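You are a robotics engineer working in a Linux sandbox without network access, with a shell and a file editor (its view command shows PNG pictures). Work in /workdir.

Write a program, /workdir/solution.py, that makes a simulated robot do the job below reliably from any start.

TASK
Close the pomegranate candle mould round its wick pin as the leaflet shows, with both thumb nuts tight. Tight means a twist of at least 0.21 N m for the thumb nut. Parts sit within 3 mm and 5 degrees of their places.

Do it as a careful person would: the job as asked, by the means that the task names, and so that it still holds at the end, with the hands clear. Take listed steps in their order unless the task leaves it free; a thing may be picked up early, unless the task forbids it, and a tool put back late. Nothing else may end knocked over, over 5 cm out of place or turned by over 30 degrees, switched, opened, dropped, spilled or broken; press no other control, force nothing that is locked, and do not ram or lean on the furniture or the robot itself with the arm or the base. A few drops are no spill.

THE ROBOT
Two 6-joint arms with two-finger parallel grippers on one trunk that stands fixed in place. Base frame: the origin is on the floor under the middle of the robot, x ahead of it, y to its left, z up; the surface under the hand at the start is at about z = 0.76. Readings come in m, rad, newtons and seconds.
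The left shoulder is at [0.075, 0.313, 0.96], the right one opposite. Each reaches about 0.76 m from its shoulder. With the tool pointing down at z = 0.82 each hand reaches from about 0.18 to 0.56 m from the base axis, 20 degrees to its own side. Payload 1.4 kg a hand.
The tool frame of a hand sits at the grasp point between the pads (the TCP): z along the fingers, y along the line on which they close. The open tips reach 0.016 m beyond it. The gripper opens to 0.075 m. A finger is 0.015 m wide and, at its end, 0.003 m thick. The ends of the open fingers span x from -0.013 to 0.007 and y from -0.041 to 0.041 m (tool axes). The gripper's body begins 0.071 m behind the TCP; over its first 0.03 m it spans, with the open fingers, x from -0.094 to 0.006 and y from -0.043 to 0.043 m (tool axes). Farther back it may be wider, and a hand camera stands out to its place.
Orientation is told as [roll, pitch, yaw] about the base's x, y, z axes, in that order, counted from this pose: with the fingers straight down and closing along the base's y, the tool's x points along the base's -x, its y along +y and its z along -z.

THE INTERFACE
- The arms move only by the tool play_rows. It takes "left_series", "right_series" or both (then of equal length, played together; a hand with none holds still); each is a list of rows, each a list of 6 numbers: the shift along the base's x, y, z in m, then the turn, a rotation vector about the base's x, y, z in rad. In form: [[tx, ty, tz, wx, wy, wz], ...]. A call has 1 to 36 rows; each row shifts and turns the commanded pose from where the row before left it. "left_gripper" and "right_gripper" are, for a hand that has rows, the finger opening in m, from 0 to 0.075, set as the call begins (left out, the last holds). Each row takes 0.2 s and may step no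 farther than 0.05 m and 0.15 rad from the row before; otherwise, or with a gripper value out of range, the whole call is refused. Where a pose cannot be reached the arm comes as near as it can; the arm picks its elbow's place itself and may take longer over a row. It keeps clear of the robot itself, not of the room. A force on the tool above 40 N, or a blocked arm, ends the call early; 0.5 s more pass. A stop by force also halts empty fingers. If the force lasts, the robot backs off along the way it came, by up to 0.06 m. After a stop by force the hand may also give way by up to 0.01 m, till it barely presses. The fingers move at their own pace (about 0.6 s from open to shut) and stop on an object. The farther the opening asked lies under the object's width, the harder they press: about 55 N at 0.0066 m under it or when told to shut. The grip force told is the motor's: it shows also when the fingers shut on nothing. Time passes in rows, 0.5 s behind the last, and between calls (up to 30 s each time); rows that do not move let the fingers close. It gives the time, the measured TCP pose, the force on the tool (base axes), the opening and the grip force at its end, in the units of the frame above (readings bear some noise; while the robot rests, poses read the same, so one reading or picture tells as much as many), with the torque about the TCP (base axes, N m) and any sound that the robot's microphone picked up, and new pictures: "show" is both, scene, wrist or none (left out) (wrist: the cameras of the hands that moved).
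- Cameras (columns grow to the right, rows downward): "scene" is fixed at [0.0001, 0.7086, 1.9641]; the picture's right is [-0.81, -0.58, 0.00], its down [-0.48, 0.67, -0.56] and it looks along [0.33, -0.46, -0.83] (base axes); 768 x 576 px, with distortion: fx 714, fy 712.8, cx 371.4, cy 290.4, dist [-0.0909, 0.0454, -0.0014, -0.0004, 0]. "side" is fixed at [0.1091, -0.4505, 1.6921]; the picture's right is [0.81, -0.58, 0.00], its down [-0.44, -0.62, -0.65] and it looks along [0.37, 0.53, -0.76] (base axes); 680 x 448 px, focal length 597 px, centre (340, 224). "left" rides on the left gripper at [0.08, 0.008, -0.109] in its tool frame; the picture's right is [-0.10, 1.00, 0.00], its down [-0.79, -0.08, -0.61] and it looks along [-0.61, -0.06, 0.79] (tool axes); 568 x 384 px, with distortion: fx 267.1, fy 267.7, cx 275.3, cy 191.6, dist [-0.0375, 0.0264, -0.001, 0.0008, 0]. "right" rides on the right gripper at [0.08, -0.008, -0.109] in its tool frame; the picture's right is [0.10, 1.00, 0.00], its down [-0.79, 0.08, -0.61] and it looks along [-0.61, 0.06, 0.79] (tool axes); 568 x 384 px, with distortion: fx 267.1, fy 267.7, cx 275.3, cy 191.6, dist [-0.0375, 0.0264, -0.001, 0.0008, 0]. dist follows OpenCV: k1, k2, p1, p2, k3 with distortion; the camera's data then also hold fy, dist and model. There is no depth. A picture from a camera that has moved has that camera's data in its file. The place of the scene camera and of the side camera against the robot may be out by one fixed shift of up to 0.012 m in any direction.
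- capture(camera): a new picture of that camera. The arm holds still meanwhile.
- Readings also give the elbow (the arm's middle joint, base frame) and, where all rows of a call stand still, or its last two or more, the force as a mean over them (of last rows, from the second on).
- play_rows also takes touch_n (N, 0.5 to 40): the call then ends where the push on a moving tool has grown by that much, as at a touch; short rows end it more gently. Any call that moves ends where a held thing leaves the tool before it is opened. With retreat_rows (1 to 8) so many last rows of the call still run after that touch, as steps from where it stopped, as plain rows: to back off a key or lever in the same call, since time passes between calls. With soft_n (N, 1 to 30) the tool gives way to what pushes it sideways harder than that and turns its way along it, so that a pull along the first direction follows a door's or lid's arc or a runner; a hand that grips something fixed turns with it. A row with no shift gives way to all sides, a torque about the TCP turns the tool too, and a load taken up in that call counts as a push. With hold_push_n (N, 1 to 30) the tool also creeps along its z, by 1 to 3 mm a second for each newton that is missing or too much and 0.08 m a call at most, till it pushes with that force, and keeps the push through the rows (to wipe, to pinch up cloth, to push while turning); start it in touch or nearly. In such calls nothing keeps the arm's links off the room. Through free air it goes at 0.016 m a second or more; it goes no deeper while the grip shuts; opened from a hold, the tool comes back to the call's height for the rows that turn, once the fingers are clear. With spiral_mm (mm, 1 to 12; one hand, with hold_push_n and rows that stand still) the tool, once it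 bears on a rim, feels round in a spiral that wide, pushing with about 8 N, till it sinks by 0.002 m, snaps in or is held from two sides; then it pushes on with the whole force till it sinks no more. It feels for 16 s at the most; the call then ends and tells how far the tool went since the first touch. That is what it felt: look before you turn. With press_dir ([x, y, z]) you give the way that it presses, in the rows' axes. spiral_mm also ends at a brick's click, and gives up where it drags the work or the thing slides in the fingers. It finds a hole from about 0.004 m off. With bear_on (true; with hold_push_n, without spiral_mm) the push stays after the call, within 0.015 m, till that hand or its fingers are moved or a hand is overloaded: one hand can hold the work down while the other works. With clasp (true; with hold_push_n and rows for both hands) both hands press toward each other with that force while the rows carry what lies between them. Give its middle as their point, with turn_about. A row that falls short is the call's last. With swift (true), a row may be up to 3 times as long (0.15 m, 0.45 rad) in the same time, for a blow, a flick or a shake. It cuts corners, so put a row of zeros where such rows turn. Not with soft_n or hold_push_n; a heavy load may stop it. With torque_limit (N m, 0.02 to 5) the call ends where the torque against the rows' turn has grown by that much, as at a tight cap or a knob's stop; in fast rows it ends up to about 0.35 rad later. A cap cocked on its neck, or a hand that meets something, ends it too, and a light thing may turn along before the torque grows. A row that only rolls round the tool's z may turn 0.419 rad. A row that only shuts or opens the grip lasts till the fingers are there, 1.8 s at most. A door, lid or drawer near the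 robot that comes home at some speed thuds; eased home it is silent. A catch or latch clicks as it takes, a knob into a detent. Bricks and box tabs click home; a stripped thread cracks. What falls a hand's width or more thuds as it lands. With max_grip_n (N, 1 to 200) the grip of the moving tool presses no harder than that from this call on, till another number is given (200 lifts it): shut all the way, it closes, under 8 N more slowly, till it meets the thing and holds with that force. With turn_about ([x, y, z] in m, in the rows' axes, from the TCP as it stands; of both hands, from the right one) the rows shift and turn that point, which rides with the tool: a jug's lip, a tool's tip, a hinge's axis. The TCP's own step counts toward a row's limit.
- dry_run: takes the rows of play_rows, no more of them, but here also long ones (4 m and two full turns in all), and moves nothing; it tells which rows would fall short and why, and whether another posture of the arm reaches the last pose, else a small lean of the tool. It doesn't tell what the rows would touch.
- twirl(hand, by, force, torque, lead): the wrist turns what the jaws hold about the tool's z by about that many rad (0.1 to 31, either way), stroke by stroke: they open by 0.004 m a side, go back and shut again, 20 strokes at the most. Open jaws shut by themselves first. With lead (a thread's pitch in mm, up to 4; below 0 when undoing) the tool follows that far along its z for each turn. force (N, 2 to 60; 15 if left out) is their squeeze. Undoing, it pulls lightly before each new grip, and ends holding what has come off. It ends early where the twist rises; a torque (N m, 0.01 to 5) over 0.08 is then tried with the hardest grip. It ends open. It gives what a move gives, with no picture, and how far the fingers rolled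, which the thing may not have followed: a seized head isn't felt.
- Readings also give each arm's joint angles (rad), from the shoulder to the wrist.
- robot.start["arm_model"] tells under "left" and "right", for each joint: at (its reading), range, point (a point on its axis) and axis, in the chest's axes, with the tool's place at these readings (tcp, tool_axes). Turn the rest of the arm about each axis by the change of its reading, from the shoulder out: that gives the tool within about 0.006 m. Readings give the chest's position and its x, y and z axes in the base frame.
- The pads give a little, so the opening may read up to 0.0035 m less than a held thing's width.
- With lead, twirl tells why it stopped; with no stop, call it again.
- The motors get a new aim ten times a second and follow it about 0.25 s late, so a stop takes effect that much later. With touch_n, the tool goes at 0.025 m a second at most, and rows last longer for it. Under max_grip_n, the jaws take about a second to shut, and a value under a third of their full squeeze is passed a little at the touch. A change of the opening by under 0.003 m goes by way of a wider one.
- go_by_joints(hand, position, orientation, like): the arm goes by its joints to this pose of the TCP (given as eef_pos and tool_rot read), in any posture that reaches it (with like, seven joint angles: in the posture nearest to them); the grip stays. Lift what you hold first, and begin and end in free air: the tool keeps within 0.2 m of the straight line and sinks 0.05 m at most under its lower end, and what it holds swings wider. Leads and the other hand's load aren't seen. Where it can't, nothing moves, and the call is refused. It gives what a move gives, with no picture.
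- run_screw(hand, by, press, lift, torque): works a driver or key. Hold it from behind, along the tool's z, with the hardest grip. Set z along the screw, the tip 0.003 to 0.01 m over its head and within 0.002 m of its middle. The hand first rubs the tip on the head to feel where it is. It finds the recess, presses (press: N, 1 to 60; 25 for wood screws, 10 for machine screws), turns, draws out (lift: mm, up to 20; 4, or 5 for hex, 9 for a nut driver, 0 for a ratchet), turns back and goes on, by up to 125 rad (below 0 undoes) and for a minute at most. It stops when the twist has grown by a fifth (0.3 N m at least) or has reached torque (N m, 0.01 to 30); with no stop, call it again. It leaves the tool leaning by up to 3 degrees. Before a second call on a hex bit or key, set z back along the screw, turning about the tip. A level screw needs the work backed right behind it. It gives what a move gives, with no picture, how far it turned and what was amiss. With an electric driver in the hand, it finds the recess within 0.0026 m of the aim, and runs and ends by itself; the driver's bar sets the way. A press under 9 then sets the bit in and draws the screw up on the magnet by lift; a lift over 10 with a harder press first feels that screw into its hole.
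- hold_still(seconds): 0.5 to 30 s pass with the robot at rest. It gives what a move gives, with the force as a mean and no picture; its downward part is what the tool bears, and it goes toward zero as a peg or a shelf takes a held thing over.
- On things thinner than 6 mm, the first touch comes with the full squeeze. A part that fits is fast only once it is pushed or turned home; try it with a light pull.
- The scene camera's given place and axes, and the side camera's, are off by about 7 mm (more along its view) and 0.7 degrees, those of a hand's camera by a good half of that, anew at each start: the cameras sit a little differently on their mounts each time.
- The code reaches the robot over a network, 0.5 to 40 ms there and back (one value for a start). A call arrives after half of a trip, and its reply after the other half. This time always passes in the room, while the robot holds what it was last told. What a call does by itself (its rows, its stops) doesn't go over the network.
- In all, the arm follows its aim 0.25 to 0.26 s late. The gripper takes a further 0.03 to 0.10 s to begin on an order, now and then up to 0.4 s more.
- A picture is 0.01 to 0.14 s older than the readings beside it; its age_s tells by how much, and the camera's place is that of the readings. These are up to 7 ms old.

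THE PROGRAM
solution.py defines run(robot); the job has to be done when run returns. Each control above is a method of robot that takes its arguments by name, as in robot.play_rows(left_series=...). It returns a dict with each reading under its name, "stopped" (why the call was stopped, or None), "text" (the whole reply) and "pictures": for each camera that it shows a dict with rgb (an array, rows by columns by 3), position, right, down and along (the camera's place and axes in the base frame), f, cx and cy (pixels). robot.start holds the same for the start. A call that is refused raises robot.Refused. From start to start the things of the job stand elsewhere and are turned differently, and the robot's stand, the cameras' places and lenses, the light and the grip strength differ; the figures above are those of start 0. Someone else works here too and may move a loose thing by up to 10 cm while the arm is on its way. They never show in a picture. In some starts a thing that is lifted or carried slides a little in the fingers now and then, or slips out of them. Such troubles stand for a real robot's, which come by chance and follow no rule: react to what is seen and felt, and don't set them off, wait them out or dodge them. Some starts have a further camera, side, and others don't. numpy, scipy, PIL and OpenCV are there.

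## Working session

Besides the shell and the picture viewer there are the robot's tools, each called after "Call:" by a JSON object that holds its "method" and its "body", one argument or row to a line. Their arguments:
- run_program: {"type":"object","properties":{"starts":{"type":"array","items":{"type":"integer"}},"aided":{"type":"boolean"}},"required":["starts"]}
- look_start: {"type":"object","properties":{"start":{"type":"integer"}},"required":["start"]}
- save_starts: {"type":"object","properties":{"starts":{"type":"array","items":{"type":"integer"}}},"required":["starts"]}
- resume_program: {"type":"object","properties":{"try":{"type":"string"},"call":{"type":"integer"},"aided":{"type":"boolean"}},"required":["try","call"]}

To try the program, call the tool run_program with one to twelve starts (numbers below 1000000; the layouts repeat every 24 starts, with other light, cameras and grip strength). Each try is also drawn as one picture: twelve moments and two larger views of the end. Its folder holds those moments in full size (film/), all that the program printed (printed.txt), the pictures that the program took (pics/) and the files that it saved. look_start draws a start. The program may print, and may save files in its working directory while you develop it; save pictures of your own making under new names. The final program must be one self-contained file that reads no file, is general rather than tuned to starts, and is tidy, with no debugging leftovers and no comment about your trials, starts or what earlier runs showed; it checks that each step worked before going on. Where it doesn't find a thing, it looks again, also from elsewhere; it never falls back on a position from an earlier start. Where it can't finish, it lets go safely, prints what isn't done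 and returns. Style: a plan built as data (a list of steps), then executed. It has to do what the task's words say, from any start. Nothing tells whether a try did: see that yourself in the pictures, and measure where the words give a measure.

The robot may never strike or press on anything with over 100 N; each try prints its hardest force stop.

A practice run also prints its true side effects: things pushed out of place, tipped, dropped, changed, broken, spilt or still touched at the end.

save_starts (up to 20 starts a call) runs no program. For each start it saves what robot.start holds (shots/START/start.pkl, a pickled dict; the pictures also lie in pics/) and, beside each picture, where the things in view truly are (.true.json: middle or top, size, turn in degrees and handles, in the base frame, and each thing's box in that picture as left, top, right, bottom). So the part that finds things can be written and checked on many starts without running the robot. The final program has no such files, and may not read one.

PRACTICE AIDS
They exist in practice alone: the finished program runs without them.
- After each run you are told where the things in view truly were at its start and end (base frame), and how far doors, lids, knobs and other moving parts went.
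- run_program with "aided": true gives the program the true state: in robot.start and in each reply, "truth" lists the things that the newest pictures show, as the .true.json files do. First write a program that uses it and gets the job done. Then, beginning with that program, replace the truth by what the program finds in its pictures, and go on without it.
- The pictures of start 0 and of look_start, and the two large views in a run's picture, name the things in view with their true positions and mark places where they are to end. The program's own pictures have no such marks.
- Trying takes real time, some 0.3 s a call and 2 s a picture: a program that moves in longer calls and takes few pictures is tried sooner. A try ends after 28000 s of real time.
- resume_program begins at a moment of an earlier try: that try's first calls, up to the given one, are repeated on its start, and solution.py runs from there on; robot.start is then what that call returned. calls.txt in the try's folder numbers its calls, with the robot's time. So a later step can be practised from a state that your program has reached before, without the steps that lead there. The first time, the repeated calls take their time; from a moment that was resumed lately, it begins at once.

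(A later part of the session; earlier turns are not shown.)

Call:
{"method": "run_program", "body": {
  "starts": [1,2,3,4,5,6,7,10,11,13,16,19],
  "aided": true
}}

```text
start 1: the program ran to its end; ended at 896 s after 587 calls; force stops 6, the hardest at 50 N; side effects: mould nut1 is still touched; picture: runs/022_start1/film.png
truly, at the start (base frame, m): mould clamp plate middle [0.447, 0.057, 0.803], turned 179.0 degrees; lower mould half middle [0.437, 0.326, 0.786], turned 20.0 degrees; wick pin middle [0.543, 0.264, 0.816], turned -98.0 degrees; upper mould half middle [0.435, -0.146, 0.784], turned 59.0 degrees; thumb nut middle [0.649, -0.332, 0.769], turned -65.0 degrees; thumb nut middle [0.617, -0.204, 0.778], turned 155.0 degrees; sponge middle [0.225, -0.63, 0.776]; craft stick middle [0.47, 0.485, 0.761], turned -92.0 degrees; craft stick middle [0.483, 0.474, 0.761], turned -92.0 degrees; craft stick middle [0.497, 0.491, 0.761], turned -90.0 degrees; craft stick middle [0.512, 0.469, 0.761], turned -88.0 degrees; craft stick middle [0.537, 0.497, 0.761], turned -81.0 degrees; lower mould board middle [0.483, 0.272, 0.775], turned -98.0 degrees; candle snuffer middle [0.257, -0.77, 0.775], turned 174.0 degrees; trivet middle [0.45, -0.71, 0.769], turned -85.0 degrees; kitchen scale tare button middle [0.164, 0.775, 0.779], slid to -0.0 (shut 0.0, open 0.002)
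truly, at the end (base frame, m): mould clamp plate middle [0.264, -0.066, 0.803], turned 178.0 degrees; lower mould half middle [0.264, -0.066, 0.791], turned -2.0 degrees; wick pin middle [0.267, -0.067, 0.818], turned -138.0 degrees; upper mould half middle [0.264, -0.066, 0.823], turned 178.0 degrees; thumb nut middle [0.31, -0.067, 0.853], turned -74.0 degrees; thumb nut middle [0.218, -0.064, 0.853], turned 118.0 degrees; sponge middle [0.225, -0.63, 0.776]; upper mould board middle [0.51, -0.24, 0.764], turned -90.0 degrees; candle snuffer middle [0.257, -0.77, 0.775], turned 174.0 degrees; trivet middle [0.45, -0.71, 0.769], turned -85.0 degrees; steel wax pitcher middle [0.613, -0.526, 0.808], turned 60.0 degrees; lower mould board middle [0.483, 0.272, 0.775], turned -98.0 degrees
truly, parts that move: kitchen scale tare button slides from 0 (shut) to 2 (open) mm: -0 at the start, -0 to -0 on the way, -0 at the end; left hot plate heat dial turns from 210 (shut) to 0 (open) degrees: 210 at the start, 210 to 210 on the way, 210 at the end
To get the right arm's bearings: the right camera doesn't show the fingers and the plate clearly.
To tighten the first thumb nut: the fingers missed the thumb nut.
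To tighten the first thumb nut: the mould isn't where it was.
To tighten the first thumb nut: the clamp plate is nowhere to be seen.
To tighten the first thumb nut: the clamp plate is nowhere to be seen.
To tighten the first thumb nut: the clamp plate is nowhere to be seen.
To tighten the first thumb nut: the clamp plate is nowhere to be seen.
   put aside thumb nut
To take the hands away: the left hand was stopped on its way.
   put aside thumb nut
To take the hands away: the left hand was stopped on its way.
   put aside thumb nut
To take the hands away: the left hand was stopped on its way.
   put aside thumb nut
To take the hands away: the left hand was stopped on its way.
   put aside thumb nut
To take the hands away: the left hand was stopped on its way.
   put aside thumb nut
To take the hands away: the left hand was stopped on its way.
Not done: tighten the first thumb nut; tighten the second thumb nut; make sure that the first thumb nut is still tight; leave the wick pin upright.
16:55:47 calls 587 pics 146 real 2385s (moves 2152, pics 155)

start 2: the program ran to its end; ended at 2184 s after 1210 calls; force stops 0; side effects: none; picture: runs/022_start2/film.png
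truly, at the start (base frame, m): mould clamp plate middle [0.474, 0.041, 0.803], turned -82.0 degrees; lower mould half middle [0.381, 0.225, 0.786], turned 105.0 degrees; wick pin middle [0.533, 0.277, 0.816], turned -92.0 degrees; upper mould half middle [0.422, -0.22, 0.784], turned -155.0 degrees; thumb nut middle [0.644, -0.329, 0.778], turned -91.0 degrees; thumb nut middle [0.546, -0.103, 0.769], turned -114.0 degrees; lower mould board middle [0.472, 0.278, 0.775], turned -92.0 degrees; upper mould board middle [0.534, -0.267, 0.764], turned -91.0 degrees
truly, at the end (base frame, m): mould clamp plate middle [0.474, 0.041, 0.803], turned -82.0 degrees; lower mould half middle [0.474, 0.042, 0.791], turned 98.0 degrees; wick pin middle [0.471, 0.042, 0.818], turned -121.0 degrees; upper mould half middle [0.474, 0.041, 0.823], turned -82.0 degrees; thumb nut middle [0.644, -0.329, 0.778], turned -91.0 degrees; thumb nut middle [0.265, -0.07, 0.769], turned -24.0 degrees; sponge middle [0.225, -0.63, 0.776]; craft stick middle [0.47, 0.485, 0.761], turned -92.0 degrees; craft stick middle [0.483, 0.474, 0.761], turned -92.0 degrees; craft stick middle [0.497, 0.491, 0.761], turned -90.0 degrees; craft stick middle [0.512, 0.469, 0.761], turned -88.0 degrees; lower mould board middle [0.472, 0.278, 0.775], turned -92.0 degrees; craft stick middle [0.537, 0.497, 0.761], turned -81.0 degrees; upper mould board middle [0.534, -0.267, 0.764], turned -91.0 degrees; craft stick middle [0.582, 0.465, 0.761], turned -66.0 degrees; trivet middle [0.45, -0.71, 0.769], turned -85.0 degrees
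truly, parts that move: kitchen scale tare button slides from 0 (shut) to 2 (open) mm: -0 at the start, -0 to -0 on the way, -0 at the end; left hot plate heat dial turns from 210 (shut) to 0 (open) degrees: 210 at the start, 210 to 210 on the way, 210 at the end
To start the first thumb nut: the thumb nut doesn't catch its thread.
To start the first thumb nut: the thumb nut doesn't catch its thread.
To start the first thumb nut: the thumb nut doesn't catch its thread.
To start the first thumb nut: the thumb nut doesn't catch its thread.
To start the first thumb nut: the thumb nut doesn't catch its thread.
To start the first thumb nut: the thumb nut doesn't catch its thread.
   put aside thumb nut
Not done: start the first thumb nut; start the second thumb nut; tighten the first thumb nut; tighten the second thumb nut; make sure that the first thumb nut is still tight; leave the wick pin upright.
17:13:05 calls 1210 pics 129 real 3418s (moves 3229, pics 124)

start 3: the program ran to its end; ended at 1238 s after 632 calls; force stops 0; side effects: none; picture: runs/022_start3/film.png
truly, at the start (base frame, m): mould clamp plate middle [0.455, 0.069, 0.803], turned -92.0 degrees; lower mould half middle [0.406, 0.265, 0.786], turned -16.0 degrees; wick pin middle [0.573, 0.321, 0.816], turned -77.0 degrees; upper mould half middle [0.482, -0.105, 0.784], turned -56.0 degrees; thumb nut middle [0.574, -0.287, 0.778], turned 34.0 degrees; thumb nut middle [0.507, -0.228, 0.778], turned -101.0 degrees; sponge middle [0.225, -0.58, 0.776]; craft stick middle [0.47, 0.535, 0.761], turned -92.0 degrees; craft stick middle [0.483, 0.524, 0.761], turned -92.0 degrees; craft stick middle [0.497, 0.541, 0.761], turned -90.0 degrees; craft stick middle [0.512,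 0.519, 0.761], turned -88.0 degrees; trivet middle [0.45, -0.66, 0.769], turned -85.0 degrees; candle snuffer middle [0.257, -0.72, 0.775], turned 174.0 degrees; craft stick middle [0.537, 0.547, 0.761], turned -81.0 degrees; lower mould board middle [0.514, 0.306, 0.775], turned -77.0 degrees; steel wax pitcher middle [0.613, -0.476, 0.808], turned 60.0 degrees
truly, at the end (base frame, m): mould clamp plate middle [0.447, 0.024, 0.803], turned -90.0 degrees; lower mould half middle [0.448, 0.025, 0.791], turned -90.0 degrees; wick pin middle [0.447, 0.022, 0.818], turned -138.0 degrees; upper mould half middle [0.448, 0.025, 0.823], turned -90.0 degrees; thumb nut middle [0.447, 0.07, 0.847], turned -106.0 degrees; thumb nut middle [0.448, -0.022, 0.847], turned 92.0 degrees; sponge middle [0.225, -0.58, 0.776]; craft stick middle [0.47, 0.535, 0.761], turned -92.0 degrees; craft stick middle [0.483, 0.524, 0.761], turned -92.0 degrees; craft stick middle [0.497, 0.541, 0.761], turned -90.0 degrees; craft stick middle [0.512, 0.519, 0.761], turned -88.0 degrees; lower mould board middle [0.514, 0.306, 0.775], turned -77.0 degrees; trivet middle [0.45, -0.66, 0.769], turned -85.0 degrees; craft stick middle [0.537, 0.547, 0.761], turned -81.0 degrees; upper mould board middle [0.513, -0.211, 0.764], turned -103.0 degrees; steel wax pitcher middle [0.613, -0.476, 0.808], turned 60.0 degrees
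truly, parts that move: left hot plate heat dial turns from 210 (shut) to 0 (open) degrees: 210 at the start, 210 to 210 on the way, 210 at the end
The mould is closed and both thumb nuts are tight.
17:02:04 calls 632 pics 83 real 2830s (moves 2689, pics 85)

start 4: the program ran to its end; ended at 213 s after 133 calls; force stops 1, the hardest at 43 N; side effects: none; picture: runs/022_start4/film.png
truly, at the start (base frame, m): mould clamp plate middle [0.451, 0.046, 0.803], turned -101.0 degrees; lower mould half middle [0.633, 0.243, 0.786], turned -86.0 degrees; wick pin middle [0.569, 0.276, 0.815], turned -91.0 degrees; upper mould half middle [0.641, -0.263, 0.784], turned -8.0 degrees; thumb nut middle [0.536, -0.359, 0.769], turned 51.0 degrees; thumb nut middle [0.517, -0.13, 0.778], turned -111.0 degrees; sponge middle [0.225, -0.63, 0.776]; craft stick middle [0.47, 0.485, 0.761], turned -92.0 degrees; craft stick middle [0.483, 0.474, 0.761], turned -92.0 degrees; craft stick middle [0.497, 0.491, 0.761], turned -90.0 degrees; craft stick middle [0.512, 0.469, 0.761], turned -88.0 degrees; craft stick middle [0.537, 0.497, 0.761], turned -81.0 degrees; candle snuffer middle [0.257, -0.77, 0.775], turned 174.0 degrees; trivet middle [0.45, -0.71, 0.769], turned -85.0 degrees; lower mould board middle [0.508, 0.276, 0.775], turned -91.0 degrees; craft stick middle [0.582, 0.465, 0.761], turned -66.0 degrees
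truly, at the end (base frame, m): mould clamp plate middle [0.451, 0.046, 0.803], turned -101.0 degrees; lower mould half middle [0.655, 0.246, 0.783], turned -84.0 degrees; wick pin middle [0.569, 0.276, 0.815], turned -91.0 degrees; upper mould half middle [0.641, -0.263, 0.784], turned -8.0 degrees; thumb nut middle [0.536, -0.359, 0.769], turned 51.0 degrees; thumb nut middle [0.517, -0.13, 0.778], turned -111.0 degrees; craft stick middle [0.47, 0.485, 0.761], turned -92.0 degrees; craft stick middle [0.483, 0.474, 0.761], turned -92.0 degrees; sponge middle [0.225, -0.63, 0.776]; craft stick middle [0.497, 0.491, 0.761], turned -90.0 degrees; craft stick middle [0.512, 0.469, 0.761], turned -88.0 degrees; craft stick middle [0.537, 0.497, 0.761], turned -81.0 degrees; lower mould board middle [0.509, 0.276, 0.775], turned -91.0 degrees; upper mould board middle [0.516, -0.223, 0.764], turned -90.0 degrees; craft stick middle [0.582, 0.465, 0.761], turned -66.0 degrees; steel wax pitcher middle [0.613, -0.526, 0.808], turned 60.0 degrees
truly, parts that move: left hot plate heat dial turns from 210 (shut) to 0 (open) degrees: 210 at the start, 210 to 210 on the way, 210 at the end
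To put the lower half over the studs: the lower mould half isn't where it was.
To put the lower half over the studs: the left hand can't reach there.
To put the lower half over the studs: the fingers missed the lower mould half.
To put the lower half over the studs: no grasp brings the lower mould half to its place.
To put the lower half over the studs: no grasp brings the lower mould half to its place.
To put the lower half over the studs: no grasp brings the lower mould half to its place.
Not done: put the lower half over the studs; stand the wick pin in the lower half; close the mould with the upper half; start the first thumb nut; start the second thumb nut; tighten the first thumb nut; tighten the second thumb nut; make sure that the first thumb nut is still tight; leave the wick pin upright.
16:21:13 calls 133 pics 36 real 326s (moves 249, pics 44)

start 5: the program ran to its end; ended at 1259 s after 676 calls; force stops 1, the hardest at 40 N; side effects: none; picture: runs/022_start5/film.png
truly, at the start (base frame, m): mould clamp plate middle [0.43, 0.063, 0.803], turned -170.0 degrees; lower mould half middle [0.546, 0.326, 0.786], turned -88.0 degrees; wick pin middle [0.57, 0.244, 0.816], turned -90.0 degrees; upper mould half middle [0.624, -0.333, 0.784], turned -125.0 degrees; thumb nut middle [0.55, -0.303, 0.778], turned -86.0 degrees; thumb nut middle [0.65, -0.17, 0.778], turned -77.0 degrees; sponge middle [0.225, -0.63, 0.776]; lower mould board middle [0.509, 0.243, 0.775], turned -90.0 degrees; trivet middle [0.45, -0.71, 0.769], turned -85.0 degrees; candle snuffer middle [0.257, -0.77, 0.775], turned 174.0 degrees; upper mould board middle [0.527, -0.245, 0.764], turned -93.0 degrees; steel wax pitcher middle [0.613, -0.526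, 0.808], turned 60.0 degrees; craft stick middle [0.483, 0.474, 0.761], turned -92.0 degrees; craft stick middle [0.47, 0.485, 0.761], turned -92.0 degrees
truly, at the end (base frame, m): mould clamp plate middle [0.434, 0.052, 0.803], turned -178.0 degrees; lower mould half middle [0.433, 0.052, 0.791], turned 2.0 degrees; wick pin middle [0.436, 0.051, 0.818], turned -107.0 degrees; upper mould half middle [0.434, 0.053, 0.823], turned -178.0 degrees; thumb nut middle [0.48, 0.054, 0.847], turned -104.0 degrees; thumb nut middle [0.388, 0.051, 0.847], turned -140.0 degrees; craft stick middle [0.47, 0.485, 0.761], turned -92.0 degrees; craft stick middle [0.483, 0.474, 0.761], turned -92.0 degrees; craft stick middle [0.497, 0.491, 0.761], turned -90.0 degrees; sponge middle [0.225, -0.63, 0.776]; craft stick middle [0.512, 0.469, 0.761], turned -88.0 degrees; craft stick middle [0.537, 0.497, 0.761], turned -81.0 degrees; lower mould board middle [0.509, 0.243, 0.775], turned -90.0 degrees; upper mould board middle [0.527, -0.245, 0.764], turned -93.0 degrees; craft stick middle [0.582, 0.465, 0.761], turned -66.0 degrees; steel wax pitcher middle [0.613, -0.526, 0.808], turned 60.0 degrees
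truly, parts that move: left hot plate heat dial turns from 210 (shut) to 0 (open) degrees: 210 at the start, 210 to 210 on the way, 210 at the end
To start the first thumb nut: the thumb nut slipped out of the fingers.
To start the second thumb nut: the thumb nut isn't where it was.
To start the second thumb nut: the right hand can't reach there.
   put aside thumb nut
The mould is closed and both thumb nuts are tight.
17:01:19 calls 676 pics 101 real 2641s (moves 2477, pics 105)

start 6: the program ran to its end; ended at 1421 s after 834 calls; force stops 7, the hardest at 52 N; side effects: mould upper is still touched; mould nut0 is still touched; picture: runs/022_start6/film.png
truly, at the start (base frame, m): mould clamp plate middle [0.442, 0.024, 0.803], turned -90.0 degrees; lower mould half middle [0.494, 0.176, 0.786], turned 23.0 degrees; wick pin middle [0.528, 0.28, 0.816], turned -83.0 degrees; upper mould half middle [0.469, -0.321, 0.784], turned 14.0 degrees; thumb nut middle [0.635, -0.172, 0.778], turned -7.0 degrees; thumb nut middle [0.694, -0.266, 0.769], turned -121.0 degrees; sponge middle [0.225, -0.63, 0.776]; craft stick middle [0.47, 0.485, 0.761], turned -92.0 degrees; craft stick middle [0.483, 0.474, 0.761], turned -92.0 degrees; craft stick middle [0.497, 0.491, 0.761], turned -90.0 degrees; craft stick middle [0.512, 0.469, 0.761], turned -88.0 degrees; trivet middle [0.45, -0.71, 0.769], turned -85.0 degrees; craft stick middle [0.537, 0.497, 0.761], turned -81.0 degrees; candle snuffer middle [0.257, -0.77, 0.775], turned 174.0 degrees; lower mould board middle [0.468, 0.271, 0.775], turned -83.0 degrees; upper mould board middle [0.525, -0.25, 0.764], turned -77.0 degrees
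truly, at the end (base frame, m): mould clamp plate middle [0.267, -0.042, 0.803], turned 73.0 degrees; lower mould half middle [0.268, -0.042, 0.791], turned 73.0 degrees; wick pin middle [0.266, -0.039, 0.818], turned -151.0 degrees; upper mould half middle [0.267, -0.042, 0.823], turned 73.0 degrees; thumb nut middle [0.254, -0.086, 0.854], turned -134.0 degrees; thumb nut middle [0.281, 0.002, 0.847], turned -54.0 degrees; sponge middle [0.225, -0.63, 0.776]; upper mould board middle [0.525, -0.25, 0.764], turned -77.0 degrees; trivet middle [0.45, -0.71, 0.769], turned -85.0 degrees; steel wax pitcher middle [0.613, -0.526, 0.808], turned 60.0 degrees; candle snuffer middle [0.257, -0.77, 0.775], turned 174.0 degrees; lower mould board middle [0.468, 0.28, 0.775], turned -84.0 degrees
truly, parts that move: left hot plate heat dial turns from 210 (shut) to 0 (open) degrees: 210 at the start, 210 to 210 on the way, 210 at the end; kitchen scale tare button slides from 0 (shut) to 2 (open) mm: -0 at the start, -0 to -0 on the way, -0 at the end
To get the left arm's bearings: the left camera doesn't show the fingers and the plate clearly.
To get the left arm's bearings: the left camera doesn't show the fingers and the plate clearly.
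To get the left arm's bearings: the left camera doesn't show the fingers and the plate clearly.
To put the lower half over the studs: the lower mould half isn't all the way in its place.
   put aside upper mould half
To start the second thumb nut: the fingers missed the thumb nut.
To tighten the first thumb nut: the fingers missed the thumb nut.
To tighten the first thumb nut: the mould isn't where it was.
To tighten the first thumb nut: the left hand was stopped on its way.
To tighten the first thumb nut: the clamp plate is nowhere to be seen.
To tighten the first thumb nut: the clamp plate is nowhere to be seen.
To tighten the first thumb nut: the clamp plate is nowhere to be seen.
   put aside thumb nut
To take the hands away: the left hand was stopped on its way.
   put aside thumb nut
To take the hands away: the left hand was stopped on its way.
   put aside thumb nut
To take the hands away: the left hand was stopped on its way.
   put aside thumb nut
To take the hands away: the left hand was stopped on its way.
   put aside thumb nut
To take the hands away: the left hand was stopped on its way.
   put aside thumb nut
To take the hands away: the left hand was stopped on its way.
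Not done: tighten the first thumb nut; tighten the second thumb nut; make sure that the first thumb nut is still tight; leave the wick pin upright.
17:09:53 calls 834 pics 186 real 3159s (moves 2906, pics 163)

start 7: the program ran to its end; ended at 472 s after 294 calls; force stops 0; side effects: none; picture: runs/022_start7/film.png
truly, at the start (base frame, m): mould clamp plate middle [0.447, -0.019, 0.803], turned -98.0 degrees; lower mould half middle [0.609, 0.299, 0.786], turned -130.0 degrees; wick pin middle [0.568, 0.216, 0.816], turned -91.0 degrees; upper mould half middle [0.401, -0.182, 0.783], turned 152.0 degrees; thumb nut middle [0.54, -0.362, 0.778], turned 62.0 degrees; thumb nut middle [0.593, -0.1, 0.769], turned 159.0 degrees; craft stick middle [0.47, 0.435, 0.761], turned -92.0 degrees; craft stick middle [0.482, 0.424, 0.761], turned -91.0 degrees; sponge middle [0.225, -0.68, 0.776]; craft stick middle [0.497, 0.441, 0.761], turned -90.0 degrees; craft stick middle [0.512, 0.419, 0.761], turned -88.0 degrees; craft stick middle [0.537, 0.447, 0.761], turned -81.0 degrees; craft stick middle [0.582, 0.415, 0.761], turned -66.0 degrees; lower mould board middle [0.507, 0.216, 0.775], turned -91.0 degrees; kitchen scale middle [0.25, 0.78, 0.769], turned -90.0 degrees; candle snuffer middle [0.258, -0.82, 0.775], turned 174.0 degrees
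truly, at the end (base frame, m): mould clamp plate middle [0.447, -0.019, 0.803], turned -98.0 degrees; lower mould half middle [0.447, -0.019, 0.791], turned 82.0 degrees; wick pin middle [0.447, -0.021, 0.818], turned -111.0 degrees; upper mould half middle [0.401, -0.182, 0.783], turned 152.0 degrees; thumb nut middle [0.54, -0.362, 0.778], turned 62.0 degrees; thumb nut middle [0.593, -0.1, 0.769], turned 159.0 degrees; craft stick middle [0.47, 0.435, 0.761], turned -92.0 degrees; craft stick middle [0.482, 0.424, 0.761], turned -91.0 degrees; craft stick middle [0.497, 0.441, 0.761], turned -90.0 degrees; craft stick middle [0.512, 0.419, 0.761], turned -88.0 degrees; craft stick middle [0.537, 0.447, 0.761], turned -81.0 degrees; sponge middle [0.225, -0.68, 0.776]; upper mould board middle [0.526, -0.271, 0.764], turned -91.0 degrees; craft stick middle [0.582, 0.415, 0.761], turned -66.0 degrees; lower mould board middle [0.507, 0.219, 0.775], turned -90.0 degrees; steel wax pitcher middle [0.613, -0.576, 0.808], turned 60.0 degrees
truly, parts that move: kitchen scale tare button slides from 0 (shut) to 2 (open) mm: -0 at the start, -0 to -0 on the way, -0 at the end; left hot plate heat dial turns from 210 (shut) to 0 (open) degrees: 210 at the start, 210 to 210 on the way, 210 at the end
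To stand the wick pin in the lower half: the fingers missed the wick pin.
To stand the wick pin in the lower half: the wick pin isn't in the mould.
To stand the wick pin in the lower half: the fingers missed the wick pin.
To stand the wick pin in the lower half: the left hand can't reach there.
To stand the wick pin in the lower half: the fingers missed the wick pin.
To stand the wick pin in the lower half: the right hand can't reach there.
Not done: stand the wick pin in the lower half; close the mould with the upper half; start the first thumb nut; start the second thumb nut; tighten the first thumb nut; tighten the second thumb nut; make sure that the first thumb nut is still tight; leave the wick pin upright.
16:27:08 calls 294 pics 77 real 733s (moves 597, pics 82)

start 10: the program ran to its end; ended at 214 s after 160 calls; force stops 0; side effects: none; picture: runs/022_start10/film.png
truly, at the start (base frame, m): mould clamp plate middle [0.452, -0.012, 0.803], turned -96.0 degrees; lower mould half middle [0.461, 0.285, 0.786], turned 2.0 degrees; wick pin middle [0.561, 0.206, 0.816], turned -86.0 degrees; upper mould half middle [0.375, -0.268, 0.783], turned -110.0 degrees; thumb nut middle [0.558, -0.348, 0.778], turned -59.0 degrees; thumb nut middle [0.556, -0.078, 0.769], turned 97.0 degrees; upper mould board middle [0.512, -0.268, 0.764], turned -94.0 degrees; lower mould board middle [0.5, 0.201, 0.775], turned -86.0 degrees
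truly, at the end (base frame, m): mould clamp plate middle [0.452, -0.012, 0.803], turned -96.0 degrees; lower mould half middle [0.461, 0.285, 0.786], turned 2.0 degrees; wick pin middle [0.561, 0.206, 0.816], turned -86.0 degrees; upper mould half middle [0.375, -0.268, 0.783], turned -110.0 degrees; thumb nut middle [0.558, -0.348, 0.778], turned -59.0 degrees; thumb nut middle [0.556, -0.078, 0.769], turned 97.0 degrees; craft stick middle [0.47, 0.435, 0.761], turned -92.0 degrees; craft stick middle [0.483, 0.424, 0.761], turned -92.0 degrees; craft stick middle [0.497, 0.441, 0.761], turned -90.0 degrees; craft stick middle [0.512, 0.419, 0.761], turned -88.0 degrees; craft stick middle [0.537, 0.447, 0.761], turned -81.0 degrees; sponge middle [0.225, -0.68, 0.776]; upper mould board middle [0.512, -0.268, 0.764], turned -94.0 degrees; craft stick middle [0.582, 0.415, 0.761], turned -66.0 degrees; lower mould board middle [0.5, 0.201, 0.775], turned -86.0 degrees; steel wax pitcher middle [0.613, -0.576, 0.808], turned 60.0 degrees
truly, parts that move: kitchen scale tare button slides from 0 (shut) to 2 (open) mm: -0 at the start, -0 to -0 on the way, -0 at the end
To get the right arm's bearings: the right camera doesn't show the fingers and the plate clearly.
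To get the right arm's bearings: the right camera doesn't show the fingers and the plate clearly.
To get the right arm's bearings: the right camera doesn't show the fingers and the plate clearly.
To get the right arm's bearings: the right camera doesn't show the fingers and the plate clearly.
To get the right arm's bearings: the right camera doesn't show the fingers and the plate clearly.
To get the right arm's bearings: the right camera doesn't show the fingers and the plate clearly.
Not done: get the right arm's bearings; find the parts; put the lower half over the studs; stand the wick pin in the lower half; close the mould with the upper half; start the first thumb nut; start the second thumb nut; tighten the first thumb nut; tighten the second thumb nut; make sure that the first thumb nut is still tight; leave the wick pin upright.
16:20:50 calls 160 pics 73 real 357s (moves 232, pics 83)

start 11: the program ran to its end; ended at 2293 s after 1305 calls; force stops 0; side effects: none; picture: runs/022_start11/film.png
truly, at the start (base frame, m): mould clamp plate middle [0.444, -0.097, 0.803], turned -71.0 degrees; lower mould half middle [0.415, 0.224, 0.786], turned -38.0 degrees; wick pin middle [0.573, 0.143, 0.816], turned -99.0 degrees; upper mould half middle [0.388, -0.255, 0.783], turned -12.0 degrees; thumb nut middle [0.526, -0.223, 0.772], turned 58.0 degrees; thumb nut middle [0.505, -0.428, 0.778], turned -55.0 degrees; lower mould board middle [0.513, 0.152, 0.775], turned -99.0 degrees; upper mould board middle [0.51, -0.34, 0.764], turned -90.0 degrees; craft stick middle [0.483, 0.374, 0.761], turned -92.0 degrees; craft stick middle [0.47, 0.385, 0.761], turned -92.0 degrees
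truly, at the end (base frame, m): mould clamp plate middle [0.444, -0.097, 0.803], turned -71.0 degrees; lower mould half middle [0.444, -0.097, 0.791], turned -71.0 degrees; wick pin middle [0.441, -0.097, 0.818], turned -154.0 degrees; upper mould half middle [0.444, -0.097, 0.823], turned -71.0 degrees; thumb nut middle [0.264, -0.065, 0.769], turned 167.0 degrees; thumb nut middle [0.459, -0.14, 0.853], turned -95.0 degrees; craft stick middle [0.47, 0.385, 0.761], turned -92.0 degrees; craft stick middle [0.483, 0.374, 0.761], turned -92.0 degrees; craft stick middle [0.497, 0.391, 0.761], turned -90.0 degrees; craft stick middle [0.512, 0.369, 0.761], turned -88.0 degrees; upper mould board middle [0.51, -0.34, 0.764], turned -90.0 degrees; craft stick middle [0.537, 0.397, 0.761], turned -81.0 degrees; kitchen scale tare button middle [0.164, 0.675, 0.779], slid to -0.0 (shut 0.0, open 0.002); craft stick middle [0.582, 0.365, 0.761], turned -66.0 degrees; sponge middle [0.225, -0.73, 0.776]; kitchen scale middle [0.25, 0.73, 0.769], turned -90.0 degrees
truly, parts that move: left hot plate heat dial turns from 210 (shut) to 0 (open) degrees: 210 at the start, 210 to 210 on the way, 210 at the end; desk fan speed dial turns from 0 (shut) to 120 (open) degrees: 0 at the start, 0 to 0 on the way, 0 at the end; desk fan vanes turns from 0 (shut) to 180 (open) degrees: 0 at the start, 0 to 0 on the way, 0 at the end; kitchen scale tare button slides from 0 (shut) to 2 (open) mm: -0 at the start, -0 to -0 on the way, -0 at the end
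To close the mould with the upper half: the upper mould half isn't all the way in its place.
To start the first thumb nut: the thumb nut isn't where it was.
To start the first thumb nut: the right hand was stopped on its way.
   put aside thumb nut
To start the second thumb nut: the thumb nut doesn't catch its thread.
To start the second thumb nut: the thumb nut doesn't catch its thread.
To start the second thumb nut: the thumb nut doesn't catch its thread.
To start the second thumb nut: the thumb nut doesn't catch its thread.
To start the second thumb nut: the thumb nut doesn't catch its thread.
To start the second thumb nut: the thumb nut doesn't catch its thread.
   put aside thumb nut
Not done: start the second thumb nut; tighten the first thumb nut; tighten the second thumb nut; make sure that the first thumb nut is still tight; leave the wick pin upright.
17:16:13 calls 1305 pics 151 real 3680s (moves 3449, pics 143)

start 13: the program ran to its end; ended at 1199 s after 619 calls; force stops 0; side effects: none; picture: runs/022_start13/film.png
truly, at the start (base frame, m): mould clamp plate middle [0.436, 0.099, 0.803], turned -87.0 degrees; lower mould half middle [0.372, 0.348, 0.785], turned 125.0 degrees; wick pin middle [0.571, 0.306, 0.816], turned -91.0 degrees; upper mould half middle [0.421, -0.183, 0.784], turned 90.0 degrees; thumb nut middle [0.604, -0.258, 0.769], turned -42.0 degrees; thumb nut middle [0.638, -0.175, 0.778], turned 65.0 degrees; sponge middle [0.225, -0.53, 0.776]; candle snuffer middle [0.258, -0.67, 0.775], turned 174.0 degrees; trivet middle [0.45, -0.61, 0.769], turned -85.0 degrees; lower mould board middle [0.51, 0.306, 0.775], turned -91.0 degrees; steel wax pitcher middle [0.613, -0.426, 0.808], turned 60.0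 degrees; upper mould board middle [0.514, -0.121, 0.764], turned -85.0 degrees; steel wax pitcher middle [0.599, -0.637, 0.808], turned 30.0 degrees
truly, at the end (base frame, m): mould clamp plate middle [0.436, 0.099, 0.803], turned -87.0 degrees; lower mould half middle [0.437, 0.098, 0.791], turned 93.0 degrees; wick pin middle [0.435, 0.098, 0.818], turned -125.0 degrees; upper mould half middle [0.437, 0.098, 0.823], turned -87.0 degrees; thumb nut middle [0.439, 0.053, 0.847], turned 147.0 degrees; thumb nut middle [0.434, 0.145, 0.847], turned -25.0 degrees; sponge middle [0.225, -0.53, 0.776]; trivet middle [0.45, -0.61, 0.769], turned -85.0 degrees; craft stick middle [0.47, 0.585, 0.761], turned -92.0 degrees; candle snuffer middle [0.258, -0.67, 0.775], turned 174.0 degrees; craft stick middle [0.482, 0.574, 0.761], turned -91.0 degrees; lower mould board middle [0.51, 0.306, 0.775], turned -91.0 degrees; craft stick middle [0.512, 0.569, 0.761], turned -88.0 degrees; craft stick middle [0.497, 0.591, 0.761], turned -90.0 degrees; steel wax pitcher middle [0.613, -0.426, 0.808], turned 60.0 degrees; craft stick middle [0.537, 0.597, 0.761], turned -81.0 degrees
truly, parts that move: left hot plate heat dial turns from 210 (shut) to 0 (open) degrees: 210 at the start, 210 to 210 on the way, 210 at the end; right hot plate heat dial turns from 210 (shut) to 0 (open) degrees: 210 at the start, 210 to 210 on the way, 210 at the end
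To stand the wick pin in the lower half: the left hand can't reach there.
   put aside upper mould half
The mould is closed and both thumb nuts are tight.
16:58:22 calls 619 pics 92 real 2476s (moves 2315, pics 102)

start 16: the program ran to its end; ended at 625 s after 401 calls; force stops 10, the hardest at 59 N; side effects: mould nut1 is still touched; picture: runs/022_start16/film.png
truly, at the start (base frame, m): mould clamp plate middle [0.445, 0.031, 0.803], turned -108.0 degrees; lower mould half middle [0.44, 0.33, 0.786], turned 139.0 degrees; wick pin middle [0.558, 0.258, 0.816], turned -90.0 degrees; upper mould half middle [0.385, -0.173, 0.783], turned 158.0 degrees; thumb nut middle [0.615, -0.065, 0.769], turned 23.0 degrees; thumb nut middle [0.557, -0.286, 0.778], turned -76.0 degrees; sponge middle [0.225, -0.63, 0.776]; lower mould board middle [0.497, 0.258, 0.775], turned -90.0 degrees; upper mould board middle [0.519, -0.251, 0.764], turned -92.0 degrees; trivet middle [0.45, -0.71, 0.769], turned -85.0 degrees; steel wax pitcher middle [0.613, -0.526, 0.808], turned 60.0 degrees; candle snuffer middle [0.257, -0.77, 0.775], turned 174.0 degrees; craft stick middle [0.483, 0.474, 0.761], turned -92.0 degrees; craft stick middle [0.47, 0.485, 0.761], turned -92.0 degrees
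truly, at the end (base frame, m): mould clamp plate middle [0.276, -0.061, 0.803], turned 104.0 degrees; lower mould half middle [0.276, -0.061, 0.791], turned 104.0 degrees; wick pin middle [0.278, -0.063, 0.818], turned 96.0 degrees; upper mould half middle [0.276, -0.061, 0.823], turned 104.0 degrees; thumb nut middle [0.287, -0.105, 0.853], turned -139.0 degrees; thumb nut middle [0.265, -0.016, 0.854], turned 157.0 degrees; craft stick middle [0.47, 0.485, 0.761], turned -92.0 degrees; craft stick middle [0.483, 0.474, 0.761], turned -92.0 degrees; craft stick middle [0.497, 0.491, 0.761], turned -90.0 degrees; craft stick middle [0.512, 0.469, 0.761], turned -88.0 degrees; upper mould board middle [0.519, -0.252, 0.764], turned -92.0 degrees; craft stick middle [0.537, 0.497, 0.761], turned -81.0 degrees; lower mould board middle [0.497, 0.258, 0.775], turned -90.0 degrees; craft stick middle [0.582, 0.465, 0.761], turned -66.0 degrees; kitchen scale tare button middle [0.164, 0.775, 0.779], slid to -0.0 (shut 0.0, open 0.002)
truly, parts that move: kitchen scale tare button slides from 0 (shut) to 2 (open) mm: -0 at the start, -0 to -0 on the way, -0 at the end; left hot plate heat dial turns from 210 (shut) to 0 (open) degrees: 210 at the start, 210 to 210 on the way, 210 at the end
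To tighten the first thumb nut: the fingers missed the thumb nut.
To tighten the first thumb nut: the mould isn't where it was.
   put aside thumb nut
To tighten the first thumb nut: the right hand was stopped on its way.
   put aside thumb nut
To tighten the first thumb nut: the right hand was stopped on its way.
   put aside thumb nut
To tighten the first thumb nut: the right hand was stopped on its way.
   put aside thumb nut
To tighten the first thumb nut: the right hand was stopped on its way.
   put aside thumb nut
To take the hands away: the right hand was stopped on its way.
   put aside thumb nut
To take the hands away: the right hand was stopped on its way.
   put aside thumb nut
To take the hands away: the right hand was stopped on its way.
   put aside thumb nut
To take the hands away: the right hand was stopped on its way.
   put aside thumb nut
To take the hands away: the right hand was stopped on its way.
   put aside thumb nut
To take the hands away: the right hand was stopped on its way.
Not done: tighten the first thumb nut; tighten the second thumb nut; make sure that the first thumb nut is still tight; leave the wick pin upright.
16:40:03 calls 401 pics 88 real 1436s (moves 1270, pics 90)

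start 19: the program ran to its end; ended at 1086 s after 561 calls; force stops 0; side effects: none; picture: runs/022_start19/film.png
truly, at the start (base frame, m): mould clamp plate middle [0.457, 0.02, 0.803], turned -84.0 degrees; lower mould half middle [0.417, 0.198, 0.786], turned 30.0 degrees; wick pin middle [0.595, 0.258, 0.816], turned -92.0 degrees; upper mould half middle [0.482, -0.179, 0.784], turned -112.0 degrees; thumb nut middle [0.506, -0.275, 0.778], turned 102.0 degrees; thumb nut middle [0.585, -0.274, 0.778], turned -161.0 degrees; sponge middle [0.225, -0.63, 0.776]; craft stick middle [0.47, 0.485, 0.761], turned -92.0 degrees; craft stick middle [0.483, 0.474, 0.761], turned -92.0 degrees; craft stick middle [0.497, 0.491, 0.761], turned -90.0 degrees; craft stick middle [0.512, 0.469, 0.761], turned -88.0 degrees; trivet middle [0.45, -0.71, 0.769], turned -85.0 degrees; candle snuffer middle [0.257, -0.77, 0.775], turned 174.0 degrees; craft stick middle [0.537, 0.497, 0.761], turned -81.0 degrees; upper mould board middle [0.507, -0.266, 0.764], turned -91.0 degrees; kitchen scale tare button middle [0.164, 0.775, 0.779], slid to -0.0 (shut 0.0, open 0.002)
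truly, at the end (base frame, m): mould clamp plate middle [0.457, 0.02, 0.803], turned -84.0 degrees; lower mould half middle [0.457, 0.021, 0.791], turned -84.0 degrees; wick pin middle [0.456, 0.018, 0.818], turned -130.0 degrees; upper mould half middle [0.458, 0.02, 0.823], turned -84.0 degrees; thumb nut middle [0.462, -0.025, 0.847], turned -53.0 degrees; thumb nut middle [0.452, 0.066, 0.847], turned 98.0 degrees; sponge middle [0.225, -0.63, 0.776]; craft stick middle [0.47, 0.485, 0.761], turned -92.0 degrees; craft stick middle [0.483, 0.474, 0.761], turned -92.0 degrees; craft stick middle [0.497, 0.491, 0.761], turned -90.0 degrees; craft stick middle [0.512, 0.469, 0.761], turned -88.0 degrees; craft stick middle [0.537, 0.497, 0.761], turned -81.0 degrees; lower mould board middle [0.534, 0.259, 0.775], turned -92.0 degrees; upper mould board middle [0.507, -0.266, 0.764], turned -91.0 degrees; craft stick middle [0.582, 0.465, 0.761], turned -66.0 degrees; trivet middle [0.45, -0.71, 0.769], turned -85.0 degrees
truly, parts that move: kitchen scale tare button slides from 0 (shut) to 2 (open) mm: -0 at the start, -0 to -0 on the way, -0 at the end; left hot plate heat dial turns from 210 (shut) to 0 (open) degrees: 210 at the start, 210 to 210 on the way, 210 at the end
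The mould is closed and both thumb nuts are tight.
16:56:17 calls 561 pics 76 real 2342s (moves 2207, pics 76)
```

```bash
cd /workdir
grep -n "STEP\|##" runs/022_start1/log.txt | head -30; awk '/STEP tighten the first/{f=1} f{print; n++} n>40{exit}' runs/022_start1/log.txt | cut -c1-170
```

```text
2:[0] == STEP get the left arm's bearings 0s
19:[19] == STEP get the right arm's bearings 70s
39:[42] ## To get the right arm's bearings: the right camera doesn't show the fingers and the plate clearly.
58:[64] == STEP find the parts 192s
96:[97] == STEP put the lower half over the studs 269s
131:[137] == STEP stand the wick pin in the lower half 389s
191:[196] == STEP close the mould with the upper half 513s
230:[236] == STEP start the first thumb nut 626s
268:[275] == STEP start the second thumb nut 759s
342:[343] == STEP tighten the first thumb nut 1044s
358:[354] ## To tighten the first thumb nut: the fingers missed the thumb nut.
391:[388] ## To tighten the first thumb nut: the mould isn't where it was.
422:[434] ## To tighten the first thumb nut: the clamp plate is nowhere to be seen.
453:[479] ## To tighten the first thumb nut: the clamp plate is nowhere to be seen.
484:[524] ## To tighten the first thumb nut: the clamp plate is nowhere to be seen.
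515:[569] ## To tighten the first thumb nut: the clamp plate is nowhere to be seen.
516:[569] == STEP take the hands away 2210s
517:[569] ##    put aside thumb nut
519:[572] ## To take the hands away: the left hand was stopped on its way.
520:[573] ##    put aside thumb nut
522:[575] ## To take the hands away: the left hand was stopped on its way.
523:[576] ##    put aside thumb nut
525:[578] ## To take the hands away: the left hand was stopped on its way.
526:[579] ##    put aside thumb nut
528:[581] ## To take the hands away: the left hand was stopped on its way.
529:[582] ##    put aside thumb nut
531:[584] ## To take the hands away: the left hand was stopped on its way.
532:[585] ##    put aside thumb nut
534:[587] ## To take the hands away: the left hand was stopped on its way.
535:[587] ## Not done: tighten the first thumb nut; tighten the second thumb nut; make sure that the first thumb nut is still tight; leave the wick pin upright.
[343] == STEP tighten the first thumb nut 1044s
[343]  lies_at thumb nut True
[343]  stroke left 15 lean5
[347]  look l [408.4  78.  908. ]
[347]     clamp pla m0.87 s1.00 [-0.7  2.7  0.5  2.7 -0.7 -0.2] sur2.5 err[ 8.  22.5 -1.1] tilt 0.1/0
[347]     lower mou m0.87 s1.00 [-18.4 -22.  -22.7  -0.   -0.9   0.2] sur5.9 err[-16.   22.8  -0.2] tilt 0.6/0
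[347]     MISS upper mou m0.33 s0.98 sur11.2
[347]     MISS thumb nut m0.17 s1.00 sur0.8
[348]   line z886.2 T lag[ 0.7 -0.2 -0.7  0.4 -0.1  0.1] F[ 3.  -0.7 -0.2] Tz-0.03 w37.8
[350]  look l [383.4  75.8 886.2]
[350]     MISS clamp pla m0.37 s1.00 sur0.7
[350]     lower mou m0.81 s1.00 [  0.5 -20.5 -11.2  -0.   -1.7  -0.1] sur3.8 err[-20.3  23.2  -0.6] tilt 0.7/0
[350]     upper mou m0.58 s0.77 [ 1.8  1.4  0.3  0.7  0.1 -0.3] sur3.7 err[-20.4  22.4  -1. ] tilt 0.1/0
[350]     MISS thumb nut m0.19 s1.00 sur0.6
[351]   line z874.9 T lag[ 0.  -1.1  0.7 -0.1  0.2 -0. ] F[ 2.  -1.1 -0.1] Tz-0.03 w37.8
[353]   line z867.9 T lag[-0.9 -1.9  1.6 -0.6  0.1  0. ] F[ 1.2 -1.5  1.5] Tz-0.05 w37.8
[354] ## To tighten the first thumb nut: the fingers missed the thumb nut.
[359]  look l [331.8 103.5 920.9]
[362]  look l [400.7 126.  920.6]
[362]     rec yellow [443.5  24.9] pin0:0.40 thu0:0.75 thu62:0.56 thu90:0.61 thu180:0.43 0.6s
[362]     rec yellow [593.2   3.9] pin0:0.46 thu0:0.42 thu62:0.69 thu90:0.53 thu180:0.00 0.3s
[365]  look l [445.   22.7 892.5]
[365]     rec yellow [433.7  65. ] pin0:0.36 thu0:0.74 thu62:0.65 thu90:0.37 thu180:0.35 0.6s
[365]     thumb nut m0.74 s0.57 [ 0.  -0.  -0.   6.6  0.3 -0. ] sur1.6 err[ 7.6 22.3 -1.9] tilt 3.4/0
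[365]  lies_at thumb nut False
[365]  grasp thumb nut left lean5 [-0.7  0.4 22.5] (0, 0.045) 1.8s
[368]  look l [406.4  75.5 923. ]
[368]     thumb nut m0.82 s1.00 [-0.6  0.4  6.4 -3.7 -0.9 12.6] sur2.8 err[ 7.4 22.4  3.3] tilt 1.8/0
[369]   line z906.1 T lag[-1.8  0.6  1.4  0.2 -0.1 -0.1] F[ 2.2 -2.   0.8] Tz-0.03 w45.1
[371]  look l [403.8  78.  906.1]
[371]     thumb nut m0.82 s1.00 [-0.5 -0.2  0.3 -0.  -0.2 12.3] sur1.5 err[ 6.6 23.1  3.5] tilt 1.8/0
[372]   line z889.7 T lag[ 0.4  0.9  1.8  0.  -0.  -0.1] F[-0.4 -0.6  0. ] Tz-0.03 w45.1
[374]  look l [405.1  78.9 889.7]
[374]     thumb nut m0.81 s1.00 [-0.4 -0.6 -0.6 -1.3  0.2 11.5] sur2.0 err[ 5.8 24.7  3.2] tilt 1.3/0
[375]   line z876.5 T lag[ 0.7 -0.1 -0.2 -0.2  0.1 -0. ] F[-1.7  1.5  0.7] Tz0.00 w45.1
[377]   line z869.5 T lag[-0.3  0.4 -0.1 -0.2  0.1  0.2] F[1.2 0.  1.3] Tz-0.02 w45.1
[379]   line z882.3  lag[  4.7  -4.7 -12.3  -0.7  -0.7   0.3] F[ -0.7   0.4 -18.1] Tz0.05 w26.3
[382]  look l [408.5  74.7 882.8]
[382]     held m0.73 [ 0.1 -0.1  1.9  0.1  3.4 -0. ] w26.3 err[ 4.7 23.9  4.4] tilt 2.7/5
[385]  look l [337.   32.4 885.3]
[385]     held m0.67 [-0.2  0.   2.4  0.2  4.4 -0. ] w26.3 err[ 6.6 21.1  5.6] tilt 0.8/6
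```

```bash
cd /workdir; awk '/STEP tighten the first/{f=1} f{print; n++} n>36{exit}' runs/022_start16/log.txt | cut -c1-170; echo; awk '/STEP tighten the first/{f=1} f{print; n++} n>36{exit}' runs/022_start6/log.txt | cut -c1-170
```

```text
[286] == STEP tighten the first thumb nut 820s
[286]  lies_at thumb nut True
[286]  stroke right 15 lean10
[289]  look r [428.8 -18.1 904.2]
[289]     clamp pla m0.85 s0.92 [-0.8  1.9  0.6  1.8 -0.8  0. ] sur1.9 err[-2.1 -4.6 -1.6] tilt 0.0/0
[289]     lower mou m0.64 s1.00 [ 19.6   0.8 -15.6  -0.5   0.9  -0. ] sur5.8 err[ -6.1 -27.5  -0.6] tilt 0.3/0
[289]     MISS upper mou m0.16 s0.99 sur7.6
[289]     MISS thumb nut m0.10 s1.00 sur0.5
[290]   line z886.5 T lag[-1.1 -0.6  0.2 -0.1  0.3  0.2] F[4.  2.6 0.3] Tz0.00 w37.4
[292]  look r [424.3 -42.5 886.1]
[292]     MISS clamp pla m0.19 s0.96 sur1.0
[292]     lower mou m0.55 s1.00 [-3.8  0.8 -0.7 -0.1  2.1 -0.1] sur3.2 err[ -4.4 -25.9  -1. ] tilt 0.3/0
[292]     MISS upper mou m0.20 s0.73 sur5.0
[292]     MISS thumb nut m0.19 s1.00 sur2.2
[293]   line z874.8 T lag[ 0.4  0.6  0.9  0.1 -0.2  0.1] F[-0.3 -0.7  0.3] Tz0.00 w37.4
[295]   line z868.4 T lag[ 0.9  0.6  2.5  0.3 -0.2 -0.1] F[-0.9 -0.5  1. ] Tz0.00 w37.7
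[296] ## To tighten the first thumb nut: the fingers missed the thumb nut.
[301]  look r [387.9 -73.7 920.1]
[304]  look r [ 398.7 -127.5  919.6]
[304]     rec yellow [477.7  60. ] pin0:0.42 thu0:0.71 thu62:0.47 thu90:0.47 thu180:0.39 0.6s
[307]  look r [472.1  55.9 895.3]
[310]  look r [401.2  49.  913.6]
[310]     rec yellow [479.6 -15.5] pin0:0.34 thu0:0.76 thu62:0.49 thu90:0.48 thu180:0.00 0.6s
[310]     rec yellow [548.2 127.6] pin0:0.41 thu0:0.35 thu62:0.54 thu90:0.38 thu180:0.25 0.3s
[313]  look r [479.2 -17.4 894.6]
[313]     rec yellow [447.3  24.1] pin0:0.30 thu0:0.76 thu62:0.48 thu90:0.38 thu180:0.38 0.6s
[313]     thumb nut m0.76 s1.00 [ 0.  -0.  -0.  -0.5  1.4  0. ] sur0.4 err[-3.9 -4.9 -1.9] tilt 1.2/0
[313]  lies_at thumb nut False
[313]  grasp thumb nut right lean10 [-0.8 -1.4 22.4] (0, 0.045) 1.8s
[316]  look r [427.2 -19.3 925.2]
[316]     thumb nut m0.81 s1.00 [ 0.   1.5  0.4 -0.  -0.5 16.2] sur1.4 err[-4.1 -3.6 -1.4] tilt 1.0/0
[317]   line z899.8 T lag[-1.1 -0.5 -0.2 -0.3  0.3 -0. ] F[ 0.7  0.9 -0.3] Tz-0.03 w44.8
[319]  look r [425.4 -18.5 899.8]
[319]     thumb nut m0.79 s1.00 [  0.6   0.3  -0.4   0.   -0.2 -11.9] sur1.3 err[-3.8 -2.9 -1.6] tilt 1.0/0
[320]   line z881.9 T lag[ 0.3  1.  -0.9  0.2 -0.1  1. ] F[-3.7 -2.3  0.2] Tz0.03 w44.8
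[322]  look r [426.9 -16.1 881.9]
[322]     thumb nut m0.73 s1.00 [-0.1 -0.8  0.7  0.5 -0.2  5.2] sur1.3 err[-4.  -3.2 -1.4] tilt 0.9/0

[484] == STEP tighten the first thumb nut 1345s
[484]  lies_at thumb nut True
[484]  stroke left 15 lean10
[488]  look l [450.3 -17.4 909. ]
[488]     clamp pla m0.88 s0.84 [-2.2  4.5  0.3 -0.6 -0.2  0. ] sur2.4 err[ 4.1 13.2 -2.8] tilt 0.1/0
[488]     lower mou m0.75 s1.00 [ 3.5 -8.3 -9.5  0.2  0.  -0.1] sur2.9 err[-6.4  7.1 -1.7] tilt 0.6/0
[488]     upper mou m0.74 s0.97 [-3.7  9.3  2.2 -1.1 -1.  -0.2] sur4.6 err[ 4.1 12.1 -1.2] tilt 0.1/0
[488]     thumb nut m0.79 s1.00 [-0.5  0.  -0.2  0.8  0.4  1.9] sur0.5 err[ 5.4 12.8 -0.9] tilt 0.5/0
[489]   line z885.1 T lag[-5.3  3.  -0.5  0.9  1.1  0.2] F[ 5.2 -3.9  2.3] Tz-0.01 w38.1
[491]  look l [442.   -6.9 884.7]
[491]     clamp pla m0.88 s0.98 [ 0.3  0.2 -0.8 -0.3 -0.3  0.1] sur1.4 err[ 4.1 13.2 -2.5] tilt 0.1/0
[491]     lower mou m0.65 s1.00 [  3.   -8.6 -10.5   1.6  -0.3   0.1] sur5.0 err[-8.1  7.8 -1.4] tilt 0.7/0
[491]     MISS upper mou m0.26 s0.84 sur12.8
[491]     MISS thumb nut m0.27 s1.00 sur3.8
[492]   line z872.6 T lag[-1.3  0.7 -0.8  0.3  0.6 -0.3] F[ 4.9 -3.5 -0.1] Tz-0.04 w38.1
[494]   line z864.6 T lag[-0.5 -0.3 -0.7 -0.1 -0.   0.3] F[ 4.1 -3.5  0.1] Tz-0.04 w38.1
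[496]   line z865.1  lag[ 8.6  8.4 -0.3  2.3 -1.4  1.2] F[ 0.6  4.5 -0.2] Tz0.03 w26.2
[498]   line z866.1  lag[ 0.1 -0.4  1.2 -0.4 -0.4 -0.1] F[-3.5  2.1 -0.3] Tz-0.06 w38.7
[501]   line z864.3 T lag[ 0.8 -1.1 -0.6 -0.1 -0.1  0. ] F[-4.7  2.7 -0.3] Tz0.00 w38.7
[503]   line z864.8  lag[ 9.2 10.  -0.1  2.3 -2.4  1.5] F[6.7 0.6 3.6] Tz0.07 w25.6
[505]   line z865.5  lag[ 0.1 -1.1  1.1  0.1 -0.1 -0.4] F[-1.6  2.   0. ] Tz-0.05 w37.9
[507]   line z861.8 T lag[-1.3  0.9 -2.6  0.2  0.3  0.4] F[ 1.5 -2.1 -0.2] Tz-0.02 w37.9
[509]   line z862.5  lag[ 9.2 11.5 -1.9  2.3 -2.3  1.5] F[-0.9  6.1 -0.3] Tz0.07 w25.6
[511]   line z862.0  lag[-1.1  1.2 -1.9  0.1  0.1  0.2] F[-4.5  3.   0.3] Tz0.00 w37.9
[513]   line z863.6 T lag[ 0.6  0.4 -0.3  0.1  0.1  0.2] F[ 1.4 -1.1 -0.1] Tz-0.01 w37.9
[515]   line z864.3  lag[ 8.6  9.1  0.4  2.4 -1.7  1.2] F[-3.3  7.8 -0.3] Tz0.06 w26.1
[517]   line z863.6  lag[ 0.2 -0.8  0.2 -0.  -0.1 -0.1] F[ 0.6 -0.5  0.7] Tz-0.01 w38.3
[519]   line z861.8 T lag[-0.6  1.1 -1.6  0.2  0.3  0. ] F[-2.1  1.3 -1. ] Tz-0.01 w38.3
[521]   line z862.8  lag[ 8.9  9.6 -0.6  2.4 -2.   1.3] F[-3.4  7.6  0.4] Tz0.08 w26.2
[523]   line z861.8  lag[ 0.8  1.9 -1.2 -0.  -0.1 -0.1] F[ 3.3 -1.9  2.8] Tz-0.09 w38.3
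[525]   line z865.7 T lag[ 0.1 -1.2  2.8  0.  -0.   0.3] F[-2.3  2.2  0. ] Tz-0.03 w38.3
[527]   line z864.6  lag[ 8.6  8.4  1.7  2.1 -2.2  1.2] F[-2.5  4.6 -1.3] Tz0.09 w25.5
[529]   line z864.9  lag[-0.8 -1.4  2.5 -0.   0.3  0.1] F[-4.   4.  -1.2] Tz-0.03 w37.9
[531]   line z861.1 T lag[-2.2  0.4 -1.3  0.   0.2  0.1] F[ 3.7 -3.5  3.7] Tz0.01 w37.5
[533]   line z862.4  lag[ 9.  12.3 -0.   2.6 -2.3  1.5] F[4.1 3.4 1.7] Tz0.08 w25.3
[535]   line z862.0  lag[ 1.1  1.8  0.   0.  -0.5  0. ] F[ 2.7 -3.2  3.3] Tz-0.01 w38.2
[537]   line z862.3 T lag[ 0.6 -0.6  0.4  0.2 -0.2  0.2] F[-1.9  0.8  0.3] Tz-0.03 w38.2
```

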